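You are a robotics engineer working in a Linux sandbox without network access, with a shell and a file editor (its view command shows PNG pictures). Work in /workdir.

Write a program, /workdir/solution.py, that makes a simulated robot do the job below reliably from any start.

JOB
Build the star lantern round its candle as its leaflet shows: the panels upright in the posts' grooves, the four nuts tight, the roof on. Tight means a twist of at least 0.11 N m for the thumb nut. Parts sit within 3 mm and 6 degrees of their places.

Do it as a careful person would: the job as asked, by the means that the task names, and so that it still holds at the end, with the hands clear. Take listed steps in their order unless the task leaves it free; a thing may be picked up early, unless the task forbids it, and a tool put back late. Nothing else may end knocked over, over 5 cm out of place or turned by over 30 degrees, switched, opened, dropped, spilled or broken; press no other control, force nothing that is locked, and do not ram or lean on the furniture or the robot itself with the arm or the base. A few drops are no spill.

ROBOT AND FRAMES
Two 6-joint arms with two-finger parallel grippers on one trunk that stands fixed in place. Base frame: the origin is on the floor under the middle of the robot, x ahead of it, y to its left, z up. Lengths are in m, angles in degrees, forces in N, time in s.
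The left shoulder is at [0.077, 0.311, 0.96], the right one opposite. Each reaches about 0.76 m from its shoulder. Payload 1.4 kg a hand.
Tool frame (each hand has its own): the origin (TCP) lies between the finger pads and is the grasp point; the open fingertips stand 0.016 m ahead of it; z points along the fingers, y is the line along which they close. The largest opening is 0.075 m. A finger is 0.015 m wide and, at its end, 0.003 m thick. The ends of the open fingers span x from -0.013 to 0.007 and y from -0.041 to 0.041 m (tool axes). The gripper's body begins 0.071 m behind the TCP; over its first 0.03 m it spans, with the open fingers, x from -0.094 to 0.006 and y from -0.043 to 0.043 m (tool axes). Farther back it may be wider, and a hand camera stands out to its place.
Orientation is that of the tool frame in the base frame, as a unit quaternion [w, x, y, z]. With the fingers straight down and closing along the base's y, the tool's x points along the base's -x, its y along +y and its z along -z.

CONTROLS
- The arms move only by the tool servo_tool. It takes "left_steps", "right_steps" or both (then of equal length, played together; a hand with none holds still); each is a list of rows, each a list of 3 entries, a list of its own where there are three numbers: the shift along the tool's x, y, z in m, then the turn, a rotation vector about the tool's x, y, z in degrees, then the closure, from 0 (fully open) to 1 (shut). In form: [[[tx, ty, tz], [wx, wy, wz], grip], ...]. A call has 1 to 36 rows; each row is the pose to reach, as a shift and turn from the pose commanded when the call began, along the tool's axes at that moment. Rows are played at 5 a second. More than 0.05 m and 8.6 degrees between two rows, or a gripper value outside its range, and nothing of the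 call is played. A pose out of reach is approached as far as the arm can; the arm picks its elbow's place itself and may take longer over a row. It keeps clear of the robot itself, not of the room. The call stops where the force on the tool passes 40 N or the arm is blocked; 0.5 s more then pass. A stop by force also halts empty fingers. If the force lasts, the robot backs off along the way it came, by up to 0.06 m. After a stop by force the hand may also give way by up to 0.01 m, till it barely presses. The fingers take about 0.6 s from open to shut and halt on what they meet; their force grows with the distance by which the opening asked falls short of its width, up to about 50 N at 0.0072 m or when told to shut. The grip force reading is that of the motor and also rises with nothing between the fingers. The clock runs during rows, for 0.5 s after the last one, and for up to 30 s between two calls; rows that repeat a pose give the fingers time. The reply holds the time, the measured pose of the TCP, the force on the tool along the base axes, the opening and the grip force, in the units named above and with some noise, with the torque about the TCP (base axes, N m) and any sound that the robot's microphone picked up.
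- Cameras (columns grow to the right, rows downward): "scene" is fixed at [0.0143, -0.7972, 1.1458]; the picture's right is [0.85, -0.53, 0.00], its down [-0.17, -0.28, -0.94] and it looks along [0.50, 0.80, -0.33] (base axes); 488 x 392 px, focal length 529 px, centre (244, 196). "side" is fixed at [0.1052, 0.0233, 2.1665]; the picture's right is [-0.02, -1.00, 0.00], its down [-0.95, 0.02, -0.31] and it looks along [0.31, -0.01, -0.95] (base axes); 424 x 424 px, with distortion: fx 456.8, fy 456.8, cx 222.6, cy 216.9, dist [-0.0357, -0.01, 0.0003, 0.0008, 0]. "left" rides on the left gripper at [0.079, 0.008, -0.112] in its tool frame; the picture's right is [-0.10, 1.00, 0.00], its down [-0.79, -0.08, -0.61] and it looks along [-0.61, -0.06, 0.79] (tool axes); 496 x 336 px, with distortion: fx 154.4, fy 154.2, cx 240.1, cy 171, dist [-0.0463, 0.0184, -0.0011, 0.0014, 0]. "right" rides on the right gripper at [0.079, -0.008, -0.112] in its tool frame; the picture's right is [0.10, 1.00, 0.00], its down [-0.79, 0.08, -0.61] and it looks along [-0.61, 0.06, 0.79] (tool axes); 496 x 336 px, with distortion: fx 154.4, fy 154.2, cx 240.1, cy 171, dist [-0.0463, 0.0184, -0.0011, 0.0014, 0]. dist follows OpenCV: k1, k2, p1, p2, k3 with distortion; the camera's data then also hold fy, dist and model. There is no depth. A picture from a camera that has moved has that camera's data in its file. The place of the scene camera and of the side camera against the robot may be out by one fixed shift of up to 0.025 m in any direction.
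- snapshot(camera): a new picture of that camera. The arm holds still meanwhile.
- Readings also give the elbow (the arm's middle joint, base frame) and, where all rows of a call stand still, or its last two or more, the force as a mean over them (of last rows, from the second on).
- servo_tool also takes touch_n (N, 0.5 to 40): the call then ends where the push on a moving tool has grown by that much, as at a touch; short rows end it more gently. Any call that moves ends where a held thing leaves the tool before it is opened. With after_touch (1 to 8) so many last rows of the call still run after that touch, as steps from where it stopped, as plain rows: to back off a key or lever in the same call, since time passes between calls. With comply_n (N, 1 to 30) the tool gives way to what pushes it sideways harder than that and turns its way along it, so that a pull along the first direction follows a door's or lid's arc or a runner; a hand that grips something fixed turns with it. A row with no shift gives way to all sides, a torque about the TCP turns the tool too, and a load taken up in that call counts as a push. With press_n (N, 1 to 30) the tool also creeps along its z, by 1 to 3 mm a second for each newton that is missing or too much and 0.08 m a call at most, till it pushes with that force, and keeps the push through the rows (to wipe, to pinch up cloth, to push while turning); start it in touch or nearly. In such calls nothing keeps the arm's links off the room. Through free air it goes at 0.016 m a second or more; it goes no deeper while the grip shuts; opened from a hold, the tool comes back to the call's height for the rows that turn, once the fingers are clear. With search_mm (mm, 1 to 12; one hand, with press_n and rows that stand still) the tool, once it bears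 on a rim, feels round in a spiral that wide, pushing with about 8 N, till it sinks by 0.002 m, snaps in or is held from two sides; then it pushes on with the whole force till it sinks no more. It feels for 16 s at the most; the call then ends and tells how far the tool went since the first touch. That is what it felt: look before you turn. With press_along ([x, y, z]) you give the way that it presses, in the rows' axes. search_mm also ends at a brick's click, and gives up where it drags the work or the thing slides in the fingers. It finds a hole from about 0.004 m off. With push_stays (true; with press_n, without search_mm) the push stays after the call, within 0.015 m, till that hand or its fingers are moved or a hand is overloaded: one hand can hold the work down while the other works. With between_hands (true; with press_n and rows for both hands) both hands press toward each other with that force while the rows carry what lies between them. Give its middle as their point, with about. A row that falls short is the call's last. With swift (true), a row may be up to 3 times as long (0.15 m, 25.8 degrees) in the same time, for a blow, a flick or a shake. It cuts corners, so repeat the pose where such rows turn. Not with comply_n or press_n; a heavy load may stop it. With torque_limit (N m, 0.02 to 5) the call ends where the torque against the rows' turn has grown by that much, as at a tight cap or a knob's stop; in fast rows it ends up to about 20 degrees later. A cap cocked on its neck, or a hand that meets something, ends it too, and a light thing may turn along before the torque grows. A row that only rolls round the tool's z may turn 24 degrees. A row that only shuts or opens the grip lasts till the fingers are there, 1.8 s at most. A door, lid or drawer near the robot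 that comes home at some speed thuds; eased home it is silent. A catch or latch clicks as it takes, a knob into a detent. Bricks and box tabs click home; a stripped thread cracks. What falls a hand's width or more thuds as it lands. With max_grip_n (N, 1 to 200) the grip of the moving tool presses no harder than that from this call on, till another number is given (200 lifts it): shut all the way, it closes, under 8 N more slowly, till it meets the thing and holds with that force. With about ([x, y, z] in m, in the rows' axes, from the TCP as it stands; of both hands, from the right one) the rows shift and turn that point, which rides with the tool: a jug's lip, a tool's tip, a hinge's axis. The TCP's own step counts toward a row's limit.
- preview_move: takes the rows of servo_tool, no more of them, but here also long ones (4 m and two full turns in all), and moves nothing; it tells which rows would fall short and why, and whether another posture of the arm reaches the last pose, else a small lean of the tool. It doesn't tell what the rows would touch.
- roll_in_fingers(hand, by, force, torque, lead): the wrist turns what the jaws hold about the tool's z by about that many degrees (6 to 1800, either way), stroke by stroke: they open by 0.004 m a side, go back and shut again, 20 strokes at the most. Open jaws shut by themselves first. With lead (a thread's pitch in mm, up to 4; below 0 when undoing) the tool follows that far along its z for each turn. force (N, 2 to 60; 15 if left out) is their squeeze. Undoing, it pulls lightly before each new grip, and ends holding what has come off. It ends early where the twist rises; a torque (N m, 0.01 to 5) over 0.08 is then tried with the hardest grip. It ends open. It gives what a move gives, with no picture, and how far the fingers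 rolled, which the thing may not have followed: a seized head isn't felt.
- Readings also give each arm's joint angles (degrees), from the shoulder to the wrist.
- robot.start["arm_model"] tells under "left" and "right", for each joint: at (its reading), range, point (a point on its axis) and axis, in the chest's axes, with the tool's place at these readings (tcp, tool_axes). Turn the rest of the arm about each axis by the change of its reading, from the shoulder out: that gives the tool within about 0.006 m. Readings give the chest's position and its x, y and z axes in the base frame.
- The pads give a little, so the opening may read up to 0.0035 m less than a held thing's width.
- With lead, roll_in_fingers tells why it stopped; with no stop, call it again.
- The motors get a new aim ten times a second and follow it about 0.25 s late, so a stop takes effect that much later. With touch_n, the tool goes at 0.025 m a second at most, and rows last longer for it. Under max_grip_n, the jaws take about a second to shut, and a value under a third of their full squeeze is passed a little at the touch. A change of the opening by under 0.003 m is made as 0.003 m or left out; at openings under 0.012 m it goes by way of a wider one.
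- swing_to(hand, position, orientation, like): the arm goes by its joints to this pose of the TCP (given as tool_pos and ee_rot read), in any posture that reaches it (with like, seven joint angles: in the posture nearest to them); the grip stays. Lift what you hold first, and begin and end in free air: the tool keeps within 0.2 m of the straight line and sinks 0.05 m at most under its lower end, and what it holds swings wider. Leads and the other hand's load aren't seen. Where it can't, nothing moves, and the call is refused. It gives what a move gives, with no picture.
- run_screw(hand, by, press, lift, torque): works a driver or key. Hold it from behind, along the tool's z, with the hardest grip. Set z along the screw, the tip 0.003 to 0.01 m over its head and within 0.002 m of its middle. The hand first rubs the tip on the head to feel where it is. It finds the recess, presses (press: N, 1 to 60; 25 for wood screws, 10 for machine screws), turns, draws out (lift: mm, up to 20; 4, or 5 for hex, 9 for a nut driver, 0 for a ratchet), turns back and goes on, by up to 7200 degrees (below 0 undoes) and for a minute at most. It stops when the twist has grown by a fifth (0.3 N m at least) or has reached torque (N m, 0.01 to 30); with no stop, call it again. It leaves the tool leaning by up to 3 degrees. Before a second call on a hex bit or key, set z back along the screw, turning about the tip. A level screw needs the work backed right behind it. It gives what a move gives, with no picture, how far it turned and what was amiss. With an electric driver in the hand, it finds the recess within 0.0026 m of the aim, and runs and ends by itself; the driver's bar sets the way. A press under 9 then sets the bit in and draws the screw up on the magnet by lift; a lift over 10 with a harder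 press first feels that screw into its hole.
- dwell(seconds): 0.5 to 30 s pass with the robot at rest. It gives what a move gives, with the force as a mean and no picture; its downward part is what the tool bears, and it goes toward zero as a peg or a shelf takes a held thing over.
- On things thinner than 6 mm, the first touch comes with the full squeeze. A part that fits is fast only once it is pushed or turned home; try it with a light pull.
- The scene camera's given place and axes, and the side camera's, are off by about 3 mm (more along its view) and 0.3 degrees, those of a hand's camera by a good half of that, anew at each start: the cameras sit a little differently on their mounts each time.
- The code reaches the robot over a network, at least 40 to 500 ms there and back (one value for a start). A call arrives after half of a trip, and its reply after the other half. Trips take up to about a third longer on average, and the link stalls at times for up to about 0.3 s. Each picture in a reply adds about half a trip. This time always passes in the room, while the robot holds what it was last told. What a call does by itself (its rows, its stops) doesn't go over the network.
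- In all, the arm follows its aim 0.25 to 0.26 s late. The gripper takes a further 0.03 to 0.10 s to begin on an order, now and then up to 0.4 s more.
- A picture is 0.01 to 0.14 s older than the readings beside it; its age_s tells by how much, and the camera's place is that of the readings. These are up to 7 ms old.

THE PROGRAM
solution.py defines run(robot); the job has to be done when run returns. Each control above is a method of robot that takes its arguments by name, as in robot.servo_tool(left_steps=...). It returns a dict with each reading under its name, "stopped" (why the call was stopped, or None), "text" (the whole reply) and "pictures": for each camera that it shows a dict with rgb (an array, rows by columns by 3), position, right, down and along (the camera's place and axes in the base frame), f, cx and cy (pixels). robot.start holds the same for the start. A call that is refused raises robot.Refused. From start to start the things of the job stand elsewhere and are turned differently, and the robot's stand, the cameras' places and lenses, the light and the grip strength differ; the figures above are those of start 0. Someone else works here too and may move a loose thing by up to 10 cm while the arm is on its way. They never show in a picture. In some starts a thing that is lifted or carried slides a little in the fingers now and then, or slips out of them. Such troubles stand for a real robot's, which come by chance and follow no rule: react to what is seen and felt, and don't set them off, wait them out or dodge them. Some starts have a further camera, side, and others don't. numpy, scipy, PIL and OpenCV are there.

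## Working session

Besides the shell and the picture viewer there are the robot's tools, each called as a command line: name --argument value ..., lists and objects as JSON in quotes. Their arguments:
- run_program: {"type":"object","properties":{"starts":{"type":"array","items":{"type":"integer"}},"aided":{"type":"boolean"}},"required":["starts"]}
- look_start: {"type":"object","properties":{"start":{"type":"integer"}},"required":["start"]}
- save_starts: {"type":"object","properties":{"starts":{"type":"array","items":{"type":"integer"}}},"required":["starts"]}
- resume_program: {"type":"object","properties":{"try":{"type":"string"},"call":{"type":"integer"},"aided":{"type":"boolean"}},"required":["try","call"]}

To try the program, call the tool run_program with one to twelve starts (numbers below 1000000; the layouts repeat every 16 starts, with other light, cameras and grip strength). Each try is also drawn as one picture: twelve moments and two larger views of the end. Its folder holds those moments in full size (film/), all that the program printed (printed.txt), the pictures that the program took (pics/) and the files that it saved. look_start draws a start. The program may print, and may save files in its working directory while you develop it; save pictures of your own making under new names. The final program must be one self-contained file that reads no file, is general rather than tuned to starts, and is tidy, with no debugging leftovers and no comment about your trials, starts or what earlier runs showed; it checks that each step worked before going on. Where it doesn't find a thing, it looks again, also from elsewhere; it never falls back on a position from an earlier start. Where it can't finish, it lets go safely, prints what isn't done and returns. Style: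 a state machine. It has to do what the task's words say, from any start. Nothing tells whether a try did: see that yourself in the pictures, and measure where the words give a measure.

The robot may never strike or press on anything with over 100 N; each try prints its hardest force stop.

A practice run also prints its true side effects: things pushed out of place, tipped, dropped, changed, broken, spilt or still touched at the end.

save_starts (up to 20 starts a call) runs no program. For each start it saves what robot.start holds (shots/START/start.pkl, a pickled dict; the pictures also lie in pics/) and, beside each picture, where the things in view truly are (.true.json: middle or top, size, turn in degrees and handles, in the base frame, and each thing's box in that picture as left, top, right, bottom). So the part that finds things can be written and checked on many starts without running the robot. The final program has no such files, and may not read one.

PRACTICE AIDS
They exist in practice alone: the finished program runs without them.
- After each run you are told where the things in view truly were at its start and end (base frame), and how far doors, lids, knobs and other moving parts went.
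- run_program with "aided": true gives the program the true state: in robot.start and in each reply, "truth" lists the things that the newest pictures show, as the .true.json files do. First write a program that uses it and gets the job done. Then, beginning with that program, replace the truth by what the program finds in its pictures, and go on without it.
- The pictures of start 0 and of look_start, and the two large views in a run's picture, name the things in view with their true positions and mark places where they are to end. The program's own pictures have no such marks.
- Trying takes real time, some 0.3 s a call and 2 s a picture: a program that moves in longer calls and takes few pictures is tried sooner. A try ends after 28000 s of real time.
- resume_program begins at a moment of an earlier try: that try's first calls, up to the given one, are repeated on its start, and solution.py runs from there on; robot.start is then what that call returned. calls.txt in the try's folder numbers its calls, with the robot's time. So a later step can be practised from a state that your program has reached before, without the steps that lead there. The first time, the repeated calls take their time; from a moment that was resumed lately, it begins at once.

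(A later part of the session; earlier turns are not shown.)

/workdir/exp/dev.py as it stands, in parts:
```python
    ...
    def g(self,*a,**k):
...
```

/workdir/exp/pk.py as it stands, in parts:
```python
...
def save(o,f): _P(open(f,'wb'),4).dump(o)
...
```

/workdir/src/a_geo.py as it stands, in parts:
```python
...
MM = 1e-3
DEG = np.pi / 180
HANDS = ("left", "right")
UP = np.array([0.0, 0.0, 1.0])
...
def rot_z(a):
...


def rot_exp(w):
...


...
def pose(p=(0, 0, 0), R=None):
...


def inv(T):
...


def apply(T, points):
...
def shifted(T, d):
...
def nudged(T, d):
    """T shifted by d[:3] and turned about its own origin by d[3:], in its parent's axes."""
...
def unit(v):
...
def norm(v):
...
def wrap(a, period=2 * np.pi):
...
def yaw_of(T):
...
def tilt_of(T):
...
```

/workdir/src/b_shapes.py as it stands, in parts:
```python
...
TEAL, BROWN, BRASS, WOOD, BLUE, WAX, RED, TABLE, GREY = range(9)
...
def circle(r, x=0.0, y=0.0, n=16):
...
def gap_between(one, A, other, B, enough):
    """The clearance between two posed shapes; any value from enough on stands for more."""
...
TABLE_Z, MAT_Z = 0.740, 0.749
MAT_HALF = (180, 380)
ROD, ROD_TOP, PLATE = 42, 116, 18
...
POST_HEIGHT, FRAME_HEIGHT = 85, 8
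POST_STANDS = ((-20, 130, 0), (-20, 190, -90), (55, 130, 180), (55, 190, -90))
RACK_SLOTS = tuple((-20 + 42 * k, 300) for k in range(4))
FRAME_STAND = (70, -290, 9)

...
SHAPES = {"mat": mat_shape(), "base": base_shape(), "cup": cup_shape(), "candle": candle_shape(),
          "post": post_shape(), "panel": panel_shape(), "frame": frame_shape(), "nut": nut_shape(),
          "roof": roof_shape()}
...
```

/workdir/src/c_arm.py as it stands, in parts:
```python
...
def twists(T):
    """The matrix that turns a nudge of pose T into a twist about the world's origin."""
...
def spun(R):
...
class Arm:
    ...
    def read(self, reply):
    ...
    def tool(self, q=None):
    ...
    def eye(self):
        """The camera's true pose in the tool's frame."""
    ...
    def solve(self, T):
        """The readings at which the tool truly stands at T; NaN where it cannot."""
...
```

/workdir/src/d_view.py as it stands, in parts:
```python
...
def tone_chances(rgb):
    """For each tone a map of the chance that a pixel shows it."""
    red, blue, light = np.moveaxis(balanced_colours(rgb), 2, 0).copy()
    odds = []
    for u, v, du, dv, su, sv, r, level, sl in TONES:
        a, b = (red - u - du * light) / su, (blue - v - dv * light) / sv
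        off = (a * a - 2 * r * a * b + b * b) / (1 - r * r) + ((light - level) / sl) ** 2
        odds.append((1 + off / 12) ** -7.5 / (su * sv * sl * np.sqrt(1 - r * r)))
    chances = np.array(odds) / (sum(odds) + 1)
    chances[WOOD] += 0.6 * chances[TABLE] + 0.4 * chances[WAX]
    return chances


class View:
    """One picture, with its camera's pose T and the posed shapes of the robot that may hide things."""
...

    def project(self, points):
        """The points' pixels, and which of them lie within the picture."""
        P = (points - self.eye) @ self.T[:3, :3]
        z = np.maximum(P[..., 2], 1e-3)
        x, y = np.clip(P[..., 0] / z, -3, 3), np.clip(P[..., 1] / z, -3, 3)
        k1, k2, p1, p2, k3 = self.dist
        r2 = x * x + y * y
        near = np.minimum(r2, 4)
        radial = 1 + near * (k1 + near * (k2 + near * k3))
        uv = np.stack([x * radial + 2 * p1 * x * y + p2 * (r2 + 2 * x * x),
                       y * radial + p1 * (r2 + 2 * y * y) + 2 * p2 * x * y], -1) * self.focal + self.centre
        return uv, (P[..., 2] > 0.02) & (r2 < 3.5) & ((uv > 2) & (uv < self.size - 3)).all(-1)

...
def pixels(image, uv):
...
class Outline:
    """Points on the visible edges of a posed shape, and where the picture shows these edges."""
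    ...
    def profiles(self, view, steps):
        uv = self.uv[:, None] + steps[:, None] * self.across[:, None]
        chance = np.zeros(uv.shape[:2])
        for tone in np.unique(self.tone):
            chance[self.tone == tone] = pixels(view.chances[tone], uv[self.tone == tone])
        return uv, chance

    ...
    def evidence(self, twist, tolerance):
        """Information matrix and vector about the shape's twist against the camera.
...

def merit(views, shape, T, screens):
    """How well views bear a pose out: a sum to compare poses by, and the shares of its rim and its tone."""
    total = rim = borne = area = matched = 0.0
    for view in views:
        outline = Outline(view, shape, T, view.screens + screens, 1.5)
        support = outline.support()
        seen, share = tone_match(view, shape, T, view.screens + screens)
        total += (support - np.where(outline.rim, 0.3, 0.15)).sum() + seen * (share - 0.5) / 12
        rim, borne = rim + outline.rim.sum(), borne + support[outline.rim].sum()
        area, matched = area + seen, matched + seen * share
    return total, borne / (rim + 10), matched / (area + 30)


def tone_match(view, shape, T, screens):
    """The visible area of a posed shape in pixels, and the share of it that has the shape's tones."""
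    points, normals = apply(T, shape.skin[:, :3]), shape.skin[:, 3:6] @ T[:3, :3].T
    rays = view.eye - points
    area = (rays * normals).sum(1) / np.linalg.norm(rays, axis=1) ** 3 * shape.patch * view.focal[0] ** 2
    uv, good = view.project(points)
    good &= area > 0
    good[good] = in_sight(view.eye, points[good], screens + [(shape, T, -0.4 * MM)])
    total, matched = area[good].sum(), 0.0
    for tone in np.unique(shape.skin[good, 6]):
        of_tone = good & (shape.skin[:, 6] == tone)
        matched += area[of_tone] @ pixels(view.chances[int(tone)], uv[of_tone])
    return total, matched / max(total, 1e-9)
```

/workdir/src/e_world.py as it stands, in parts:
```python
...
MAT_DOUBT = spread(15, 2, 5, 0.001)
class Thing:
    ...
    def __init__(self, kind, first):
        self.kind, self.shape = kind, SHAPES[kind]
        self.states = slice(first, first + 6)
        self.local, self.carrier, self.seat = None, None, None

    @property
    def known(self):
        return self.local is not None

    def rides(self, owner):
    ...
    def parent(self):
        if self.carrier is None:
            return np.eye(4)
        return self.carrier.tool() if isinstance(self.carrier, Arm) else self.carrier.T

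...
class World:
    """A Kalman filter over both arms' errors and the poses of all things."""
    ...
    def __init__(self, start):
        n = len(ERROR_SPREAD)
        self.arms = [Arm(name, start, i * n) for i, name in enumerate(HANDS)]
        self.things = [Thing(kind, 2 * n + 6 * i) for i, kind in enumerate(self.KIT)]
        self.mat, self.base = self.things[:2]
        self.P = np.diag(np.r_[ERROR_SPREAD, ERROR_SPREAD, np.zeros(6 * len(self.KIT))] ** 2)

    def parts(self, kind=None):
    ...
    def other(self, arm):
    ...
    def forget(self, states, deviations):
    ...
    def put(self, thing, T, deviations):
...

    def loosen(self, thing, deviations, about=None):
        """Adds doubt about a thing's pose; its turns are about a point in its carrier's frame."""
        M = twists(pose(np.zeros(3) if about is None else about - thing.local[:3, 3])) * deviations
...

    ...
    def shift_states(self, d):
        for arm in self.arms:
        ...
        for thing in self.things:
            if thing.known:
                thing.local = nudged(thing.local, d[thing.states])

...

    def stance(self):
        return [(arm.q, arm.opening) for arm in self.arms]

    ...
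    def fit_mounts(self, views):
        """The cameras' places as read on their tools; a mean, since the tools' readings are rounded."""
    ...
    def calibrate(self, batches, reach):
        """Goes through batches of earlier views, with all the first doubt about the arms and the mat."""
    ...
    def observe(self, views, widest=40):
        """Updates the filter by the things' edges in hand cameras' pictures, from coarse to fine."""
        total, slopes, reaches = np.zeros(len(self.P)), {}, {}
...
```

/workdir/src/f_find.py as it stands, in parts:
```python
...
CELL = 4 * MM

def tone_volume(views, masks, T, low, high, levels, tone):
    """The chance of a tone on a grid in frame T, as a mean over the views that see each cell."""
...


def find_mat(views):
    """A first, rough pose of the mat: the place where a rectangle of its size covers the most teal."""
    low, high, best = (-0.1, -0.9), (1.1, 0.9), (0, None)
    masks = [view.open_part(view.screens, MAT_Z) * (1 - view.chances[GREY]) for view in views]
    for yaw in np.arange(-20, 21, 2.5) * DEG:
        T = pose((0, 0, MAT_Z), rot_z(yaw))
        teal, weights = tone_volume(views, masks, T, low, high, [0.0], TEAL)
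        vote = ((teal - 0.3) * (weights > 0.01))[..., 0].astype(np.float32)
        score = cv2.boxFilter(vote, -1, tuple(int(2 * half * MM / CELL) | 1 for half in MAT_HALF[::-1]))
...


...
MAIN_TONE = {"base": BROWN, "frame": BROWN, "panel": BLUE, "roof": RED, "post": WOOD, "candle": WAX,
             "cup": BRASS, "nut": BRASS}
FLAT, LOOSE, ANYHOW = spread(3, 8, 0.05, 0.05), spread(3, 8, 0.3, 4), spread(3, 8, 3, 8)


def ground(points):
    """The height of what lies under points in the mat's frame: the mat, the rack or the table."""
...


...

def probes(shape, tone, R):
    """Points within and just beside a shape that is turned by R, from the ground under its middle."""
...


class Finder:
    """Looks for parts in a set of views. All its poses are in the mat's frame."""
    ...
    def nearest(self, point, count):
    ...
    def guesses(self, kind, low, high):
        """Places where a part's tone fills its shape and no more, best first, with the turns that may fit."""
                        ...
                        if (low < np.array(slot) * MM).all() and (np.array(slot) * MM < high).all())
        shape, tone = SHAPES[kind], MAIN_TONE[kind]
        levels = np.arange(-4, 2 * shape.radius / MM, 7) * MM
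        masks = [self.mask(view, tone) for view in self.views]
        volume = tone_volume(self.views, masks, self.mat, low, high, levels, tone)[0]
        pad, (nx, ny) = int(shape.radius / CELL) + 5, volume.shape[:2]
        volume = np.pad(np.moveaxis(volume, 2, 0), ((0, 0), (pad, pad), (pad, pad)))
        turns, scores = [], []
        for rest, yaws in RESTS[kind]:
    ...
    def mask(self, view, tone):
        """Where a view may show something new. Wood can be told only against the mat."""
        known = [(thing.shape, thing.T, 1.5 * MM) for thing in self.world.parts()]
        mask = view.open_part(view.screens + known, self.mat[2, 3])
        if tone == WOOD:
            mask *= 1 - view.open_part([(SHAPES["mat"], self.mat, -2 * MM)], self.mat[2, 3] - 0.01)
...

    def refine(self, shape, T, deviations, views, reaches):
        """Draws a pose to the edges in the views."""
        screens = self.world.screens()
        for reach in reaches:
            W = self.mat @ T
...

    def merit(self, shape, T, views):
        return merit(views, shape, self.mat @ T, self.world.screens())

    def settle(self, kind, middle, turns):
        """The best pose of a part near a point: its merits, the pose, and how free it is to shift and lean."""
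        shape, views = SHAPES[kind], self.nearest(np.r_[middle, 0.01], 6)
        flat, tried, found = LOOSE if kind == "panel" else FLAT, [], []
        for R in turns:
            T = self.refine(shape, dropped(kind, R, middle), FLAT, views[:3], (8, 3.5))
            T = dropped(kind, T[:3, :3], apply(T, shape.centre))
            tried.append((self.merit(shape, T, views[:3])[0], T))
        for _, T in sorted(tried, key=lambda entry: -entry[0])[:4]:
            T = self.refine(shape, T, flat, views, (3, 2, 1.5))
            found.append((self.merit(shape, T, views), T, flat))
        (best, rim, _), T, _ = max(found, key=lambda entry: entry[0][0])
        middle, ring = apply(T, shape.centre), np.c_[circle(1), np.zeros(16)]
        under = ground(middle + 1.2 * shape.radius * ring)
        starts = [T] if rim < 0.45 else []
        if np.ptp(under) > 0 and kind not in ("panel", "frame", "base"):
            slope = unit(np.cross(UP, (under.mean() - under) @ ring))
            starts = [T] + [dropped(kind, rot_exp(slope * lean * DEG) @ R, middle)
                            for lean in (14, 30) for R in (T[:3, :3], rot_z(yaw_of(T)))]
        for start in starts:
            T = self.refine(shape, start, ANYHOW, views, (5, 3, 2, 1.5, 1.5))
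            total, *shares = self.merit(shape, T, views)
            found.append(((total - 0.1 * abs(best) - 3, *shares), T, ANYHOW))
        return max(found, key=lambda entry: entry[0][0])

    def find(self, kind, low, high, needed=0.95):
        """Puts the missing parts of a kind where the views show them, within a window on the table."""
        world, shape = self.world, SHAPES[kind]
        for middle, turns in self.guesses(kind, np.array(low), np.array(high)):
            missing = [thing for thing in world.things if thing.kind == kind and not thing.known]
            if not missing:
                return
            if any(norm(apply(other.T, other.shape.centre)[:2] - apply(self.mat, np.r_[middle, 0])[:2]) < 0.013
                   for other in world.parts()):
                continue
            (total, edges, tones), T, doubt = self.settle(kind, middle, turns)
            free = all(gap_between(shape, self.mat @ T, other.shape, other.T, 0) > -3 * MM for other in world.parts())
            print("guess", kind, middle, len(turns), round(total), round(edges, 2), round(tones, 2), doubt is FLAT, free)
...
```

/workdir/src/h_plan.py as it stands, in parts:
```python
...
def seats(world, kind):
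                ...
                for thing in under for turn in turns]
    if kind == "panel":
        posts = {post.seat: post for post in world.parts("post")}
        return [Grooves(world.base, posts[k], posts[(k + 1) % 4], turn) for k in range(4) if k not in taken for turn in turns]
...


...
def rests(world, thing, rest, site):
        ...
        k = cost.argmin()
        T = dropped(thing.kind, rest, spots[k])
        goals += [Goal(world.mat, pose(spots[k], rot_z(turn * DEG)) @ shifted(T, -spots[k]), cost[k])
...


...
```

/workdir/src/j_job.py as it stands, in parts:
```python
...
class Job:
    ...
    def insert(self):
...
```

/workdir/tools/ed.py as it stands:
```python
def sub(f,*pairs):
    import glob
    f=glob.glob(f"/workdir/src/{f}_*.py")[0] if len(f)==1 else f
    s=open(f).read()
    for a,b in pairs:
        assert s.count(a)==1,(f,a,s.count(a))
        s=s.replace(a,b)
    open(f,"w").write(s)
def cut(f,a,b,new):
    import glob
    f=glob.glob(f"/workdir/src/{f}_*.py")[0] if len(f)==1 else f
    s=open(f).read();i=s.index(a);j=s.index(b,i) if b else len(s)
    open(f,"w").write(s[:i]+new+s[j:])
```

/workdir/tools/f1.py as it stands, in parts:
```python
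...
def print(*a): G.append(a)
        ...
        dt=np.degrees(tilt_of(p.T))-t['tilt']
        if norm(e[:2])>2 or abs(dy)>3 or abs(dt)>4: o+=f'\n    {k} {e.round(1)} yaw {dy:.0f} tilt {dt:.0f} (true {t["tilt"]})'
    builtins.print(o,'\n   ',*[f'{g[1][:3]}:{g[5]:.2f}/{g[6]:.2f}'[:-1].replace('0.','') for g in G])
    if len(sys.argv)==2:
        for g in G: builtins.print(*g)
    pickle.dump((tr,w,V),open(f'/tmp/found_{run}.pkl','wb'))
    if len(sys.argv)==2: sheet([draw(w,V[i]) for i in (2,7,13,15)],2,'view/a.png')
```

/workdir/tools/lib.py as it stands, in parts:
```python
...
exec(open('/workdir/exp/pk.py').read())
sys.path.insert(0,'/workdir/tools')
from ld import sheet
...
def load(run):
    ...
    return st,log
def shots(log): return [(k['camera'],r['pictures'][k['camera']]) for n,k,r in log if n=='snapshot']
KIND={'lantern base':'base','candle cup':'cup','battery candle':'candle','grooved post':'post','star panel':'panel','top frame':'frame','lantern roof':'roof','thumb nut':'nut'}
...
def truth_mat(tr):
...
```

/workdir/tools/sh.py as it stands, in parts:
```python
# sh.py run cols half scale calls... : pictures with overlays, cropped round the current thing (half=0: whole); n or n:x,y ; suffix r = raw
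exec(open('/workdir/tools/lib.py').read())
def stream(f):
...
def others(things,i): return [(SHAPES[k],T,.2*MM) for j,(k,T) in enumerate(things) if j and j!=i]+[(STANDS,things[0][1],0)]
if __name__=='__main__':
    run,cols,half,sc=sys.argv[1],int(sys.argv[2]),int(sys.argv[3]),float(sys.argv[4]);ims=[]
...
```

```bash
cd /workdir; cp -r src /tmp/src_s3; cat > /tmp/e1.py <<'E'
import sys;sys.path.insert(0,'/workdir/tools')
from ed import *
sub('d',('''    """For each tone a map of the chance that a pixel shows it."""''','''    """For each tone a map of the chance that a pixel shows it, from 0 to 255."""'''),
('''    return chances

''','''    return np.round(np.minimum(chances, 1) * 255).astype(np.uint8)

'''),
('''    def project(self, points):''','''    def chance(self, tone, uv):
        return pixels(self.chances[tone], uv) / np.float32(255)

    def project(self, points):'''),
("pixels(view.chances[tone], uv[self.tone == tone])","view.chance(tone, uv[self.tone == tone])"),
("pixels(view.chances[int(tone)], uv[of_tone])","view.chance(int(tone), uv[of_tone])"),
('''def merit(views, shape, T, screens):''','''def refine(views, shape, T, screens, deviations, reaches, axes=np.eye(3)):
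    """Draws a shape's pose to the edges in the views. The deviations of its middle are along the axes."""
    for reach in reaches:
        middle = pose(apply(T, shape.centre), axes)
        J = twists(middle) @ spun(axes) * deviations
        outlines = [o for o in (Outline(view, shape, T, view.screens + screens, reach) for view in views) if len(o)]
        step = np.zeros(6)
        for ease in (2.5, 1.0) if outlines else ():
            A, b = map(sum, zip(*(o.evidence(J @ step, ease * (0.4 + 0.2 * reach)) for o in outlines)))
            step = np.linalg.solve(J.T @ A @ J + np.eye(6), J.T @ b)
        T = middle @ nudged(np.eye(4), step * deviations) @ inv(middle) @ T
    return T


def merit(views, shape, T, screens):'''))
sub('e',('''        self.local, self.carrier, self.seat = None, None, None

    @property
    def known(self):
        return self.local is not None
''','''        self.local = self.carrier = self.seat = self.last_seen = None
        self.done = False

    @property
    def known(self):
        return self.local is not None and (not isinstance(self.carrier, Thing) or self.carrier.known)

    @property
    def held(self):
        return isinstance(self.carrier, Arm)
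'''),
('''        return self.carrier.tool() if isinstance(self.carrier, Arm) else self.carrier.T''','''        return self.carrier.tool() if self.held else self.carrier.T'''),
('''        self.mat, self.base = self.things[:2]
''','''        self.mat, self.base = self.things[:2]
        self.veils = []
'''),
('''    def loosen(self, thing''','''    def lose(self, thing):
        """From now on the thing's place is unknown."""
        if thing.known:
            thing.last_seen = apply(inv(self.mat.T), thing.middle)[:2]
        thing.local = thing.carrier = thing.seat = None
        thing.done = False
        self.forget(thing.states, np.zeros(6))

    def loosen(self, thing'''),
('''            if thing.known:
                thing.local = nudged''','''            if thing.local is not None:
                thing.local = nudged'''),
('''    def stance(self):''','''    def ground(self, points):
        """The height of what lies under points in the mat's frame: table, mat, rack, rails, base or frame."""
        x, y = points[..., 0] / MM, points[..., 1] / MM
        on_mat = (np.abs(x) < MAT_HALF[0]) & (np.abs(y) < MAT_HALF[1])
        on_rack = (np.abs(x - 42) < 85) & (np.abs(y - 300) < 47)
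        on_rails = (np.abs(x - 70) < 70) & (np.abs(np.abs(y + 290) - 30) < 4)
        heights = np.select([on_rack, on_rails, on_mat], [17 * MM, 9 * MM, 0], TABLE_Z - MAT_Z)
        for kind, top in (("base", PLATE), ("frame", FRAME_HEIGHT)):
            for T in [inv(self.mat.T) @ thing.T for thing in self.parts(kind) if not thing.held]:
                heights[(np.abs(apply(inv(T), points)[..., :2]) < 60 * MM).all(-1)] = T[2, 3] + top * MM
        return heights

    def dropped(self, kind, R, middle):
        """The pose, in the mat's frame, of a part turned by R and let down with its middle over a point."""
        shape = SHAPES[kind]
        T = pose(np.r_[middle[:2], 0] - R @ shape.centre, R)
        points = apply(T, shape.wire)
        heights = self.ground(points)
        if kind == "panel" and R[2, 2] > 0.9:
            heights = np.minimum(heights, 4 * MM)
        return shifted(T, UP * (heights - points[:, 2]).max())

    def stance(self):'''))
s=open('/workdir/src/e_world.py').read().rstrip('\n')
s+='''

    def follow(self, thing, views, deviations):
        """Goes after a thing that may have shifted on its carrier. Returns the shares of its rim and its tone."""
        screens = self.screens(thing)
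        T = refine(views, thing.shape, thing.T, screens, deviations, (14, 9, 6, 3.5, 2, 1.5), thing.parent()[:3, :3])
        here, there = (merit(views, thing.shape, each, screens) for each in (thing.T, T))
        if there[0] < here[0] + 0.15 * abs(here[0]) + 4:
            return here[1:]
        middle = apply(thing.local, thing.shape.centre)
        thing.local = inv(thing.parent()) @ T
        self.loosen(thing, deviations / 2, middle)
        self.observe(views, 3)
        return there[1:]
'''
open('/workdir/src/e_world.py','w').write(s)
cut('f','def tone_volume','def find_mat','''def grid(low, high):
    return np.stack(np.meshgrid(*(np.arange(a, b, CELL) for a, b in zip(low, high)), [0.0], indexing="ij"), -1)[:, :, 0]


def tone_map(views, masks, points, tone):
    """The chance of a tone at a grid of points, as a mean over the views that see each; and their weight."""
    total, weights = 0, 1e-3
    for view, mask in zip(views, masks):
        uv, good = view.project(points)
        weight = good * pixels(mask, uv) * np.minimum(0.25 / np.linalg.norm(points - view.eye, axis=2), 1) ** 2
        total, weights = total + weight * view.chance(tone, uv), weights + weight
    return (total / weights).astype(np.float32), weights


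''')
sub('f',("(1 - view.chances[GREY])","(1 - view.chances[GREY] / np.float32(255))"),
("tone_volume(views, masks, T, low, high, [0.0], TEAL)","tone_map(views, masks, apply(T, grid(low, high)), TEAL)"),
("((teal - 0.3) * (weights > 0.01))[..., 0].astype","((teal - 0.3) * (weights > 0.01)).astype"),
('''        volume = tone_volume(self.views, masks, self.mat, low, high, levels, tone)[0]
        pad, (nx, ny) = int(shape.radius / CELL) + 5, volume.shape[:2]
        volume = np.pad(np.moveaxis(volume, 2, 0), ((0, 0), (pad, pad), (pad, pad)))
''','''        floor = grid(low, high)
        if kind not in ("base", "frame"):
            floor[..., 2] = self.world.ground(floor)
        pad, (nx, ny) = int(shape.radius / CELL) + 5, floor.shape[:2]
        volume = np.array([np.pad(tone_map(self.views, masks, apply(self.mat, floor + UP * level), tone)[0], pad)
                           for level in levels])
'''),
("for thing in self.world.parts()]\n        mask =","for thing in self.world.parts()\n                 if tone == BROWN or MAIN_TONE[thing.kind] != BROWN]\n        mask ="))
cut('f','def ground(points)','def probes','')
cut('f','    def refine(self','    def merit(self','''    def refine(self, shape, T, deviations, views, reaches):
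        return inv(self.mat) @ refine(views, shape, self.mat @ T, self.world.screens(), deviations, reaches)

''')
cut('f','    def merit(self',None,'''    def merit(self, shape, T, views):
        """The merits of a pose; one that is not upright has to show more."""
        total, *shares = merit(views, shape, self.mat @ T, self.world.screens())
        return total - (0.08 * abs(total) + 2) * (int(T[2, 2] < 0.99) + int(T[2, 2] < -0.5)), *shares

    def settle(self, kind, middle, turns):
        """The best pose of a part near a point: its merits, the pose, and how free it is to shift and lean."""
        shape, dropped = SHAPES[kind], self.world.dropped
        views = self.nearest(np.r_[middle, 0.01 + self.world.ground(np.r_[middle, 0][None])], 6)
        flat, tried, found = LOOSE if kind == "panel" else FLAT, [], []
        for R in turns:
            T = self.refine(shape, dropped(kind, R, middle), FLAT, views[:3], (8, 3.5))
            T = dropped(kind, T[:3, :3], apply(T, shape.centre))
            tried.append((self.merit(shape, T, views[:3])[0], T))
        for _, T in sorted(tried, key=lambda entry: -entry[0])[:4]:
            T = self.refine(shape, T, flat, views, (3, 2, 1.5))
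            found.append((self.merit(shape, T, views), T, flat))
        (best, rim, _), T, _ = max(found, key=lambda entry: entry[0][0])
        middle, ring = apply(T, shape.centre), np.c_[circle(1), np.zeros(16)]
        under = self.world.ground(middle + 1.2 * shape.radius * ring)
        starts = [T] if rim < 0.45 else []
        if np.ptp(under) > 0 and kind != "base" and (rim < 0.45 or kind not in ("panel", "frame")):
            slope = unit(np.cross(UP, (under.mean() - under) @ ring))
            starts = [T] + [dropped(kind, rot_exp(slope * lean * DEG) @ R, middle)
                            for lean in (14, 30) for R in (T[:3, :3], rot_z(yaw_of(T)))]
        for start in starts:
            T = self.refine(shape, start, ANYHOW, views, (5, 3, 2, 1.5, 1.5))
            total, *shares = self.merit(shape, T, views)
            found.append(((total - 0.06 * abs(best) - 2, *shares), T, ANYHOW))
        return max(found, key=lambda entry: entry[0][0])

    def find(self, things, low, high, needed):
        """Puts missing things of one kind where the views show them, within a window on the table."""
        world, kind, shape, things = self.world, things[0].kind, things[0].shape, list(things)
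        for middle, turns in self.guesses(kind, np.array(low), np.array(high)):
            if any(norm(apply(inv(self.mat), other.middle)[:2] - middle) < 0.013 for other in world.parts()):
                continue
            (_, edges, tones), T, doubt = self.settle(kind, middle, turns)
            free = all(gap_between(shape, self.mat @ T, other.shape, other.T, 0) > -3 * MM for other in world.parts())
            if edges > 0.2 and edges + tones > needed and free:
                world.put(things.pop(0), self.mat @ T, doubt / 2)
            if not things:
                return
''')
sub('h',("T = dropped(thing.kind, rest, spots[k])","T = world.dropped(thing.kind, rest, spots[k])"))
E
python /tmp/e1.py; cat > tools/f2.py <<'E'
# f2.py runs... : finder on logged surveys
exec(open('/workdir/tools/lib.py').read())
import resource
def survey(run):
    st,log=load(run);w=World(st);V=[w.view(st['pictures'][a.name],a) for a in w.arms]
    w.put(w.mat,find_mat(V+[View(p) for n,p in st['pictures'].items() if n not in HANDS]),MAT_DOUBT)
    for n,k,r in log[:36]:
        if n!='snapshot': [a.read(r) for a in w.arms]
        elif k['camera'] in HANDS: V.append(w.view(r['pictures'][k['camera']],w.arms[HANDS.index(k['camera'])]))
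    w.fit_mounts(V);w.calibrate([V],40);w.calibrate([[v] for v in V],4);return st,w,V
G=[];_s=Finder.settle
def settle(s,kind,middle,turns):
    r=_s(s,kind,middle,turns);G.append((kind,middle,r[0],np.degrees(tilt_of(r[1]))));return r
Finder.settle=settle
if __name__=='__main__':
  for run in sys.argv[1:]:
    t0=time.time();st,w,V=survey(run);t1=time.time();G.clear();F=Finder(w,V[2:]);tr=st['truth']
    for k in ("panel", "roof", "base", "frame", "post", "candle", "cup", "nut"): F.find([t for t in w.things if t.kind==k],(-.212,-.56),(.18,.56),.95)
    tm=truth_mat(tr);o=f'{run} t {t1-t0:.0f} {time.time()-t1:.0f} mem {resource.getrusage(0).ru_maxrss>>10} missing {[t.kind for t in w.things if not t.known]}'
    for t in tr:
        k=KIND[t['name']];c=apply(inv(tm),t['centre']);P=w.parts(k)
        if not P: continue
        p=min(P,key=lambda p:norm(apply(p.local,p.shape.centre)-c));e=(apply(p.local,p.shape.centre)-c)*1e3
        dy=np.degrees(wrap(yaw_of(p.local)+yaw_of(tm)-t['yaw']*DEG,{'post':360,'panel':180}.get(k,90)*DEG)) if k not in('nut','cup','candle') else 0
        dt=np.degrees(tilt_of(p.T))-t['tilt']
        if norm(e[:2])>2 or abs(dy)>3 or abs(dt)>4: o+=f'\n    {k} {e.round(1)} yaw {dy:.0f} tilt {dt:.0f} (true {t["tilt"]})'
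    print(o,'\n   ',*[f'{g[0][:3]}:{g[2][1]:.2f}/{g[2][2]:.2f}'.replace('0.','')+(f'T{g[3]:.0f}' if g[3]>5 else '') for g in G if g[0] in('nut','cup','candle','roof') or sum(g[2][1:])<1.1],flush=True)
    save((tr,w,V),f'/tmp/found_{run}.pkl')
E
export OMP_NUM_THREADS=1 OPENBLAS_NUM_THREADS=1; python tools/f2.py 006_start{16,17,19,20,21,22} > /tmp/a.txt 2>&1 & python tools/f2.py 006_start{23,24,25,26,27,34} > /tmp/b.txt 2>&1; wait; cat /tmp/a.txt /tmp/b.txt
```

```text
006_start16 t 3 24 mem 265 missing []
    candle [ 0.9 -2.3  5.5] yaw 0 tilt 5 (true 0)
    post [ 2.5 -4.  -1.3] yaw 89 tilt 0 (true 0)
    panel [ 1.6 -2.8  2.6] yaw -1 tilt -2 (true 3)
    post [ 1.  -4.2  0.5] yaw -2 tilt 0 (true 0)
    panel [ 3.  -2.7  0.4] yaw 0 tilt -2 (true 3)
    post [ 3.7 -4.5 -1.8] yaw -1 tilt 1 (true 0)
    panel [ 4.1 -3.5  0. ] yaw 0 tilt -2 (true 3)
    post [-1.4 -1.1  4.4] yaw -92 tilt 1 (true 0)
    panel [ 5.6 -2.9 -1.9] yaw 1 tilt -0 (true 3)
    nut [-1.6 -0.7  0.3] yaw 0 tilt 90 (true 0)
    nut [-0.4 -0.4  2.2] yaw 0 tilt 5 (true 0) 
    pan:35/74 pan:32/75 pan:30/76 roo:47/87T14 bas:24/80 pos:34/75 pos:35/74 pos:29/75 pos:33/73 can:44/87T5 cup:28/75 nut:55/82T90 nut:39/74T180 nut:40/71 nut:49/74
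006_start17 t 3 26 mem 328 missing ['base']
    cup [-2.4 -1.8  0. ] yaw 0 tilt 0 (true 0)
    candle [-2.6 -1.5  5. ] yaw 0 tilt 0 (true 0)
    post [-2.  -0.7  0.5] yaw 89 tilt 0 (true 0)
    frame [-0.5  8.9  0. ] yaw 0 tilt 0 (true 0)
    roof [ 0.2  8.1 -0. ] yaw 1 tilt 0 (true 0)
    nut [-1.3 -2.1  0. ] yaw 0 tilt 0 (true 0)
    nut [-3.7  2.9  0. ] yaw 0 tilt 180 (true 0)
    nut [-1.7 -2.8  0. ] yaw 0 tilt 0 (true 0) 
    roo:35/87 bas:18/77 bas:16/66T6 bas:05/51 bas:07/59 bas:05/64T6 bas:05/52 can:28/71 cup:31/81 nut:44/79T7 nut:44/77 nut:33/75 nut:42/73T180
006_start19 t 3 26 mem 343 missing ['base']
    cup [ 0.6 -1.8  3.1] yaw 0 tilt -6 (true 24)
    candle [ 0.5 -4.3  5. ] yaw 0 tilt 0 (true 0)
    post [ 1.1 -5.1  0.5] yaw 1 tilt 0 (true 0)
    panel [ 2.1 -4.7  0.6] yaw -1 tilt -1 (true 3)
    post [ 1.2 -4.5  0.5] yaw 1 tilt 0 (true 0)
    panel [ 1.1 -3.7  3.3] yaw -1 tilt -2 (true 3)
    post [ 1.  -5.   0.5] yaw 1 tilt 0 (true 0)
    panel [ 2.5 -4.1  0.6] yaw -0 tilt -2 (true 3)
    post [-0.6 -1.9  3.8] yaw 10 tilt 1 (true 0)
    panel [ 2.1 -4.8  0.8] yaw -0 tilt -2 (true 3) 
    roo:50/88 bas:20/79 bas:20/65T5 bas:05/62 bas:05/53 bas:11/63 bas:06/56 pos:34/71 pos:29/71 can:47/89 cup:25/76T18 nut:52/81 nut:58/78 nut:48/74T8 nut:58/73
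006_start20 t 3 26 mem 343 missing []
    candle [-3.6 -1.   6.7] yaw 0 tilt 0 (true 0)
    post [ 0.1 -1.1  0.5] yaw 89 tilt 0 (true 0)
    frame [-1.5  2.5  0. ] yaw 0 tilt 0 (true 0)
    nut [-2.8  1.7  0. ] yaw 0 tilt 0 (true 0)
    nut [-2.9  2.   0. ] yaw 0 tilt 0 (true 0) 
    roo:57/91 bas:26/82 can:37/82 cup:32/80 nut:47/83 nut:54/79 nut:50/76 nut:49/75
006_start21 t 3 24 mem 343 missing []
    base [ 2.7 -0.3 -0.7] yaw 0 tilt 1 (true 0)
    cup [-1.5  1.9  0. ] yaw 0 tilt 0 (true 0)
    candle [-0.4 -0.1  7.2] yaw 0 tilt 5 (true 0)
    panel [2.6 0.  0.6] yaw 1 tilt -1 (true 3)
    post [ 1.3 -0.8  0.5] yaw 89 tilt 0 (true 0)
    panel [3.  0.2 0.3] yaw 2 tilt -0 (true 3)
    post [ 2.  -0.4  0.5] yaw 1 tilt 0 (true 0)
    panel [3.  0.1 0.4] yaw 2 tilt -0 (true 3)
    frame [-1.3  3.5 -0. ] yaw 0 tilt 0 (true 0)
    roof [0.4 2.3 0. ] yaw -0 tilt 0 (true 0)
    nut [ 0.6 -1.3 -0.8] yaw 0 tilt 55 (true 35)
    nut [-1.3  2.7  0. ] yaw 0 tilt 0 (true 0) 
    pan:30/76 pan:39/68 roo:55/92 bas:22/80 pos:33/76 can:40/85 cup:31/79 nut:49/80 nut:44/79 nut:37/75T90 nut:36/79
006_start22 t 3 25 mem 343 missing []
    panel [ 2.1 -0.3  1.3] yaw 0 tilt -2 (true 3)
    post [ 1.9 -1.   0.5] yaw -0 tilt 0 (true 0)
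    panel [2.1 0.  1. ] yaw 1 tilt -2 (true 3)
    panel [2.3 0.2 0.6] yaw 1 tilt -2 (true 3)
    frame [-0.6  2.8 -0. ] yaw 0 tilt 0 (true 0) 
    roo:59/91 bas:25/78 can:38/84 cup:39/87 nut:54/82 nut:57/79 nut:42/77 nut:46/79T90
006_start23 t 3 26 mem 268 missing []
    base [-1.4  1.5  0. ] yaw 1 tilt 0 (true 0)
    cup [-3.2 -1.3  1.9] yaw 0 tilt 2 (true 0)
    post [-2.8 -0.9  2.7] yaw -1 tilt 0 (true 0)
    panel [-3.4 -1.2  4.2] yaw 0 tilt -2 (true 3)
    post [-2.  -0.6  0.6] yaw 0 tilt 0 (true 0)
    panel [-1.9 -0.7  0.7] yaw -0 tilt -2 (true 3)
    post [-4.5 -0.6  3.9] yaw 89 tilt 1 (true 0)
    post [-2.3  0.   0.5] yaw -1 tilt 0 (true 0)
    panel [-2.7 -0.   0.9] yaw 2 tilt -1 (true 3) 
    roo:68/92 bas:29/80 can:55/87 cup:36/86 nut:63/82 nut:54/79 nut:56/81 nut:59/81
006_start24 t 3 24 mem 328 missing []
    panel [2.2 0.5 0.8] yaw -1 tilt -1 (true 3)
    panel [2.5 0.2 0.4] yaw -1 tilt -2 (true 3)
    panel [2.5 0.2 0.4] yaw -1 tilt -2 (true 3)
    panel [ 2.8 -1.   0.5] yaw -1 tilt -2 (true 3) 
    pan:34/76 roo:61/92 bas:24/78 can:43/72 cup:36/82T28 nut:67/83 nut:60/80 nut:45/79 nut:59/75
006_start25 t 3 27 mem 343 missing []
    candle [-1.9 -0.7  5. ] yaw 0 tilt 0 (true 0)
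    panel [-2.1  0.5  4.4] yaw 0 tilt -1 (true 3)
    post [-2.   0.5  2.6] yaw -1 tilt 0 (true 0)
    nut [0.2 1.2 0.2] yaw 0 tilt 90 (true 0)
    nut [-4.1  1.7  0.3] yaw 0 tilt 90 (true 0) 
    roo:49/87 bas:23/80 can:52/88 cup:30/77 nut:48/81T90 nut:50/74 nut:52/74 nut:50/59T90
006_start26 t 3 27 mem 343 missing []
    cup [2.4 0.5 0. ] yaw 0 tilt 0 (true 0)
    post [-0.8 -0.5  4.1] yaw 90 tilt 1 (true 0)
    panel [ 2.4 -0.1  0.9] yaw 1 tilt -1 (true 3)
    panel [ 2.  -0.5  1. ] yaw 1 tilt -1 (true 3)
    frame [0.5 2.3 0. ] yaw 0 tilt 0 (true 0)
    roof [-0.5  2.1  0. ] yaw 0 tilt 0 (true 0)
    nut [0.2 2.7 0.2] yaw 0 tilt 90 (true 0)
    nut [0.5 2.1 0. ] yaw 0 tilt 0 (true 0)
    nut [-0.9  2.1  0.2] yaw 0 tilt 90 (true 0) 
    roo:62/90 bas:23/79 can:52/88 cup:35/80 nut:38/71T90 nut:53/71 nut:48/65T90 nut:53/60T90
006_start27 t 3 26 mem 343 missing ['nut']
    nut [88.2  8.6  9. ] yaw 0 tilt 0 (true 0) 
    roo:63/91 can:62/88 cup:35/83 nut:57/78 nut:64/77 nut:57/77 nut:31/64T80 nut:31/64T79 nut:39/42T98
006_start34 t 3 27 mem 343 missing ['candle']
    post [-0.1  0.2  0.5] yaw -90 tilt 0 (true 0)
    nut [-1.1  0.7 -0. ] yaw 0 tilt 180 (true 0) 
    roo:54/91 bas:25/80 can:19/55T90 can:18/56T90 can:18/57T90 can:21/57T87 can:19/57T87 cup:34/83 nut:61/81T180 nut:45/76 nut:52/75T90 nut:51/74
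```

```bash
cd /workdir; cat > /tmp/e2.py <<'E'
import sys;sys.path.insert(0,'/workdir/tools')
from ed import *
cut('f','''        if kind == "panel":
            yield from''','        shape, tone = SHAPES[kind], MAIN_TONE[kind]','''        for place, R in STANDING.get(kind, ()):
            if (low < place).all() and (place < high).all():
                yield place, [R]
''')
sub('f',('FLAT, LOOSE, ANYHOW =','''STANDING = {"panel": [(np.array(slot) * MM, rot_z(np.pi / 2)) for slot in RACK_SLOTS],
            "frame": [(np.array(FRAME_STAND) * MM, np.eye(3))]}
FLAT, LOOSE, ANYHOW ='''),("if edges > 0.2 and","if edges > 0.15 and"))
sub('b',("FRAME_STAND = (70, -290, 9)","FRAME_STAND = (70, -290)"),("POST_STANDS = ((-20, 130, 0), (-20, 190, -90), (55, 130, 180), (55, 190, -90))\n",""))
sub('/workdir/tools/f2.py',('''    for k in ("panel", "roof", "base", "frame", "post", "candle", "cup", "nut"): F.find([t for t in w.things if t.kind==k],(-.212,-.56),(.18,.56),.95)
''','''    for ks in (("panel","frame","roof","base"),("post","candle","cup","nut","panel","frame","roof","base")):
        F=Finder(w,V[2:])
        for k in ks:
            L=[t for t in w.things if t.kind==k and not t.known]
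            if L: F.find(L,(-.212,-.56),(.18,.56),.9)
        w.calibrate([V],6);w.calibrate([[v] for v in V],4)
'''))
E
python /tmp/e2.py; export OMP_NUM_THREADS=1 OPENBLAS_NUM_THREADS=1; python tools/f2.py 006_start{16,17,19,20,21,22} > /tmp/a.txt 2>&1 & python tools/f2.py 006_start{23,24,25,26,27,34} > /tmp/b.txt 2>&1; wait; cat /tmp/a.txt /tmp/b.txt | grep -v "candle.*yaw 0 tilt 0"
```

```text
006_start16 t 3 32 mem 266 missing []
    panel [2.3 0.1 0.2] yaw 1 tilt -2 (true 3)
    panel [2.2 0.  0.6] yaw 1 tilt -2 (true 3) 
    pan:35/74 pan:32/75 pan:30/76 roo:47/87T14 bas:24/80 can:48/88 cup:38/76 nut:74/84 nut:57/78 nut:59/78 nut:57/74
006_start17 t 3 33 mem 333 missing []
    cup [-2.7 -0.8  0. ] yaw 0 tilt 0 (true 0)
    post [-2.2 -0.5  0.5] yaw 0 tilt 0 (true 0)
    post [-2.2 -0.2  0.5] yaw 0 tilt 0 (true 0)
    post [-2.5 -0.1  0.5] yaw 90 tilt 0 (true 0)
    post [-2.7  0.3  0.5] yaw -1 tilt 0 (true 0)
    nut [-2.3 -1.1 -0. ] yaw 0 tilt 0 (true 0)
    nut [-2.  -1.2  0. ] yaw 0 tilt 0 (true 0) 
    roo:35/87 bas:18/77 can:41/75 cup:36/82 nut:56/83 nut:64/82 nut:53/82 nut:70/78
006_start19 t 3 33 mem 348 missing []
    panel [2.3 0.1 0.9] yaw 0 tilt -2 (true 3)
    panel [ 2.5 -0.1  0.7] yaw 1 tilt -2 (true 3)
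    panel [ 2.4 -0.4  1. ] yaw 1 tilt -2 (true 3)
    nut [-0.4  1.6  0.2] yaw 0 tilt 90 (true 0) 
    roo:50/88 bas:20/79 can:70/91 cup:34/79T23 nut:61/79 nut:57/80T90 nut:50/76 nut:65/74
006_start20 t 3 28 mem 348 missing []
    post [-0.8 -0.5  0.5] yaw 90 tilt 0 (true 0) 
    roo:57/91 bas:26/82 can:47/85 cup:37/82 nut:50/84 nut:61/81 nut:65/79 nut:62/78
006_start21 t 3 25 mem 348 missing []
    panel [2.3 0.6 0.3] yaw 2 tilt -2 (true 3)
    nut [1.  0.3 1. ] yaw 0 tilt -5 (true 35) 
    pan:30/76 pan:39/68 roo:55/92 bas:22/80 can:69/90 cup:40/82 nut:45/82 nut:67/81T27 nut:63/82 nut:59/81
006_start22 t 3 32 mem 348 missing [] 
    roo:59/91 bas:25/78 can:65/89 cup:43/86 nut:62/83 nut:69/83 nut:65/81 nut:66/79
006_start23 t 3 32 mem 269 missing []
    cup [-2.7 -0.3  0. ] yaw 0 tilt 0 (true 0)
    post [-1.8 -1.   0.5] yaw 0 tilt 0 (true 0)
    panel [-2.2 -0.8  1.5] yaw 0 tilt -1 (true 3)
    post [-2.  -0.7  0.5] yaw 0 tilt 0 (true 0)
    post [-2.  -0.5  0.5] yaw -0 tilt 0 (true 0)
    post [-2.1 -0.1  0.5] yaw 0 tilt 0 (true 0) 
    roo:68/92 bas:29/80 can:67/88 cup:41/86 nut:72/84 nut:64/81 nut:65/83 nut:67/82
006_start24 t 3 30 mem 330 missing []
    panel [2.4 0.5 0.5] yaw 0 tilt -2 (true 3)
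    panel [2.7 0.5 0.5] yaw 1 tilt -2 (true 3)
    panel [ 2.8 -0.5  0.8] yaw 0 tilt -3 (true 3) 
    pan:34/76 roo:61/92 bas:24/78 can:44/72 cup:36/81T30 nut:74/83 nut:61/81 nut:59/75 nut:46/78
006_start25 t 3 32 mem 346 missing [] 
    roo:49/87 bas:23/80 can:67/90 cup:34/78 nut:55/81 nut:57/76 nut:50/71 nut:56/59
006_start26 t 3 29 mem 347 missing []
    panel [2.1 0.3 1.1] yaw 1 tilt -2 (true 3)
    panel [2.5 0.1 0.7] yaw 2 tilt -1 (true 3)
    panel [ 2.4 -0.3  0.9] yaw 1 tilt -2 (true 3) 
    roo:62/90 bas:23/79 can:61/89 cup:36/83 nut:49/72 nut:52/70 nut:49/67 nut:50/60T90
006_start27 t 3 24 mem 347 missing []
    nut [-3.9  0.1 -0. ] yaw 0 tilt 63 (true 0) 
    roo:63/91 can:64/89 cup:35/83 nut:58/78 nut:66/78 nut:62/77 nut:32/61T68
006_start34 t 3 26 mem 347 missing ['candle']
    cup [0.2 0.3 0.4] yaw 0 tilt 7 (true 0) 
    roo:54/91 bas:25/80 can:18/57T90 can:18/57T90 can:18/58T85 can:18/57T94 can:20/57T90 cup:31/84T7 nut:69/82 nut:62/76T90 nut:58/77 nut:60/75
```

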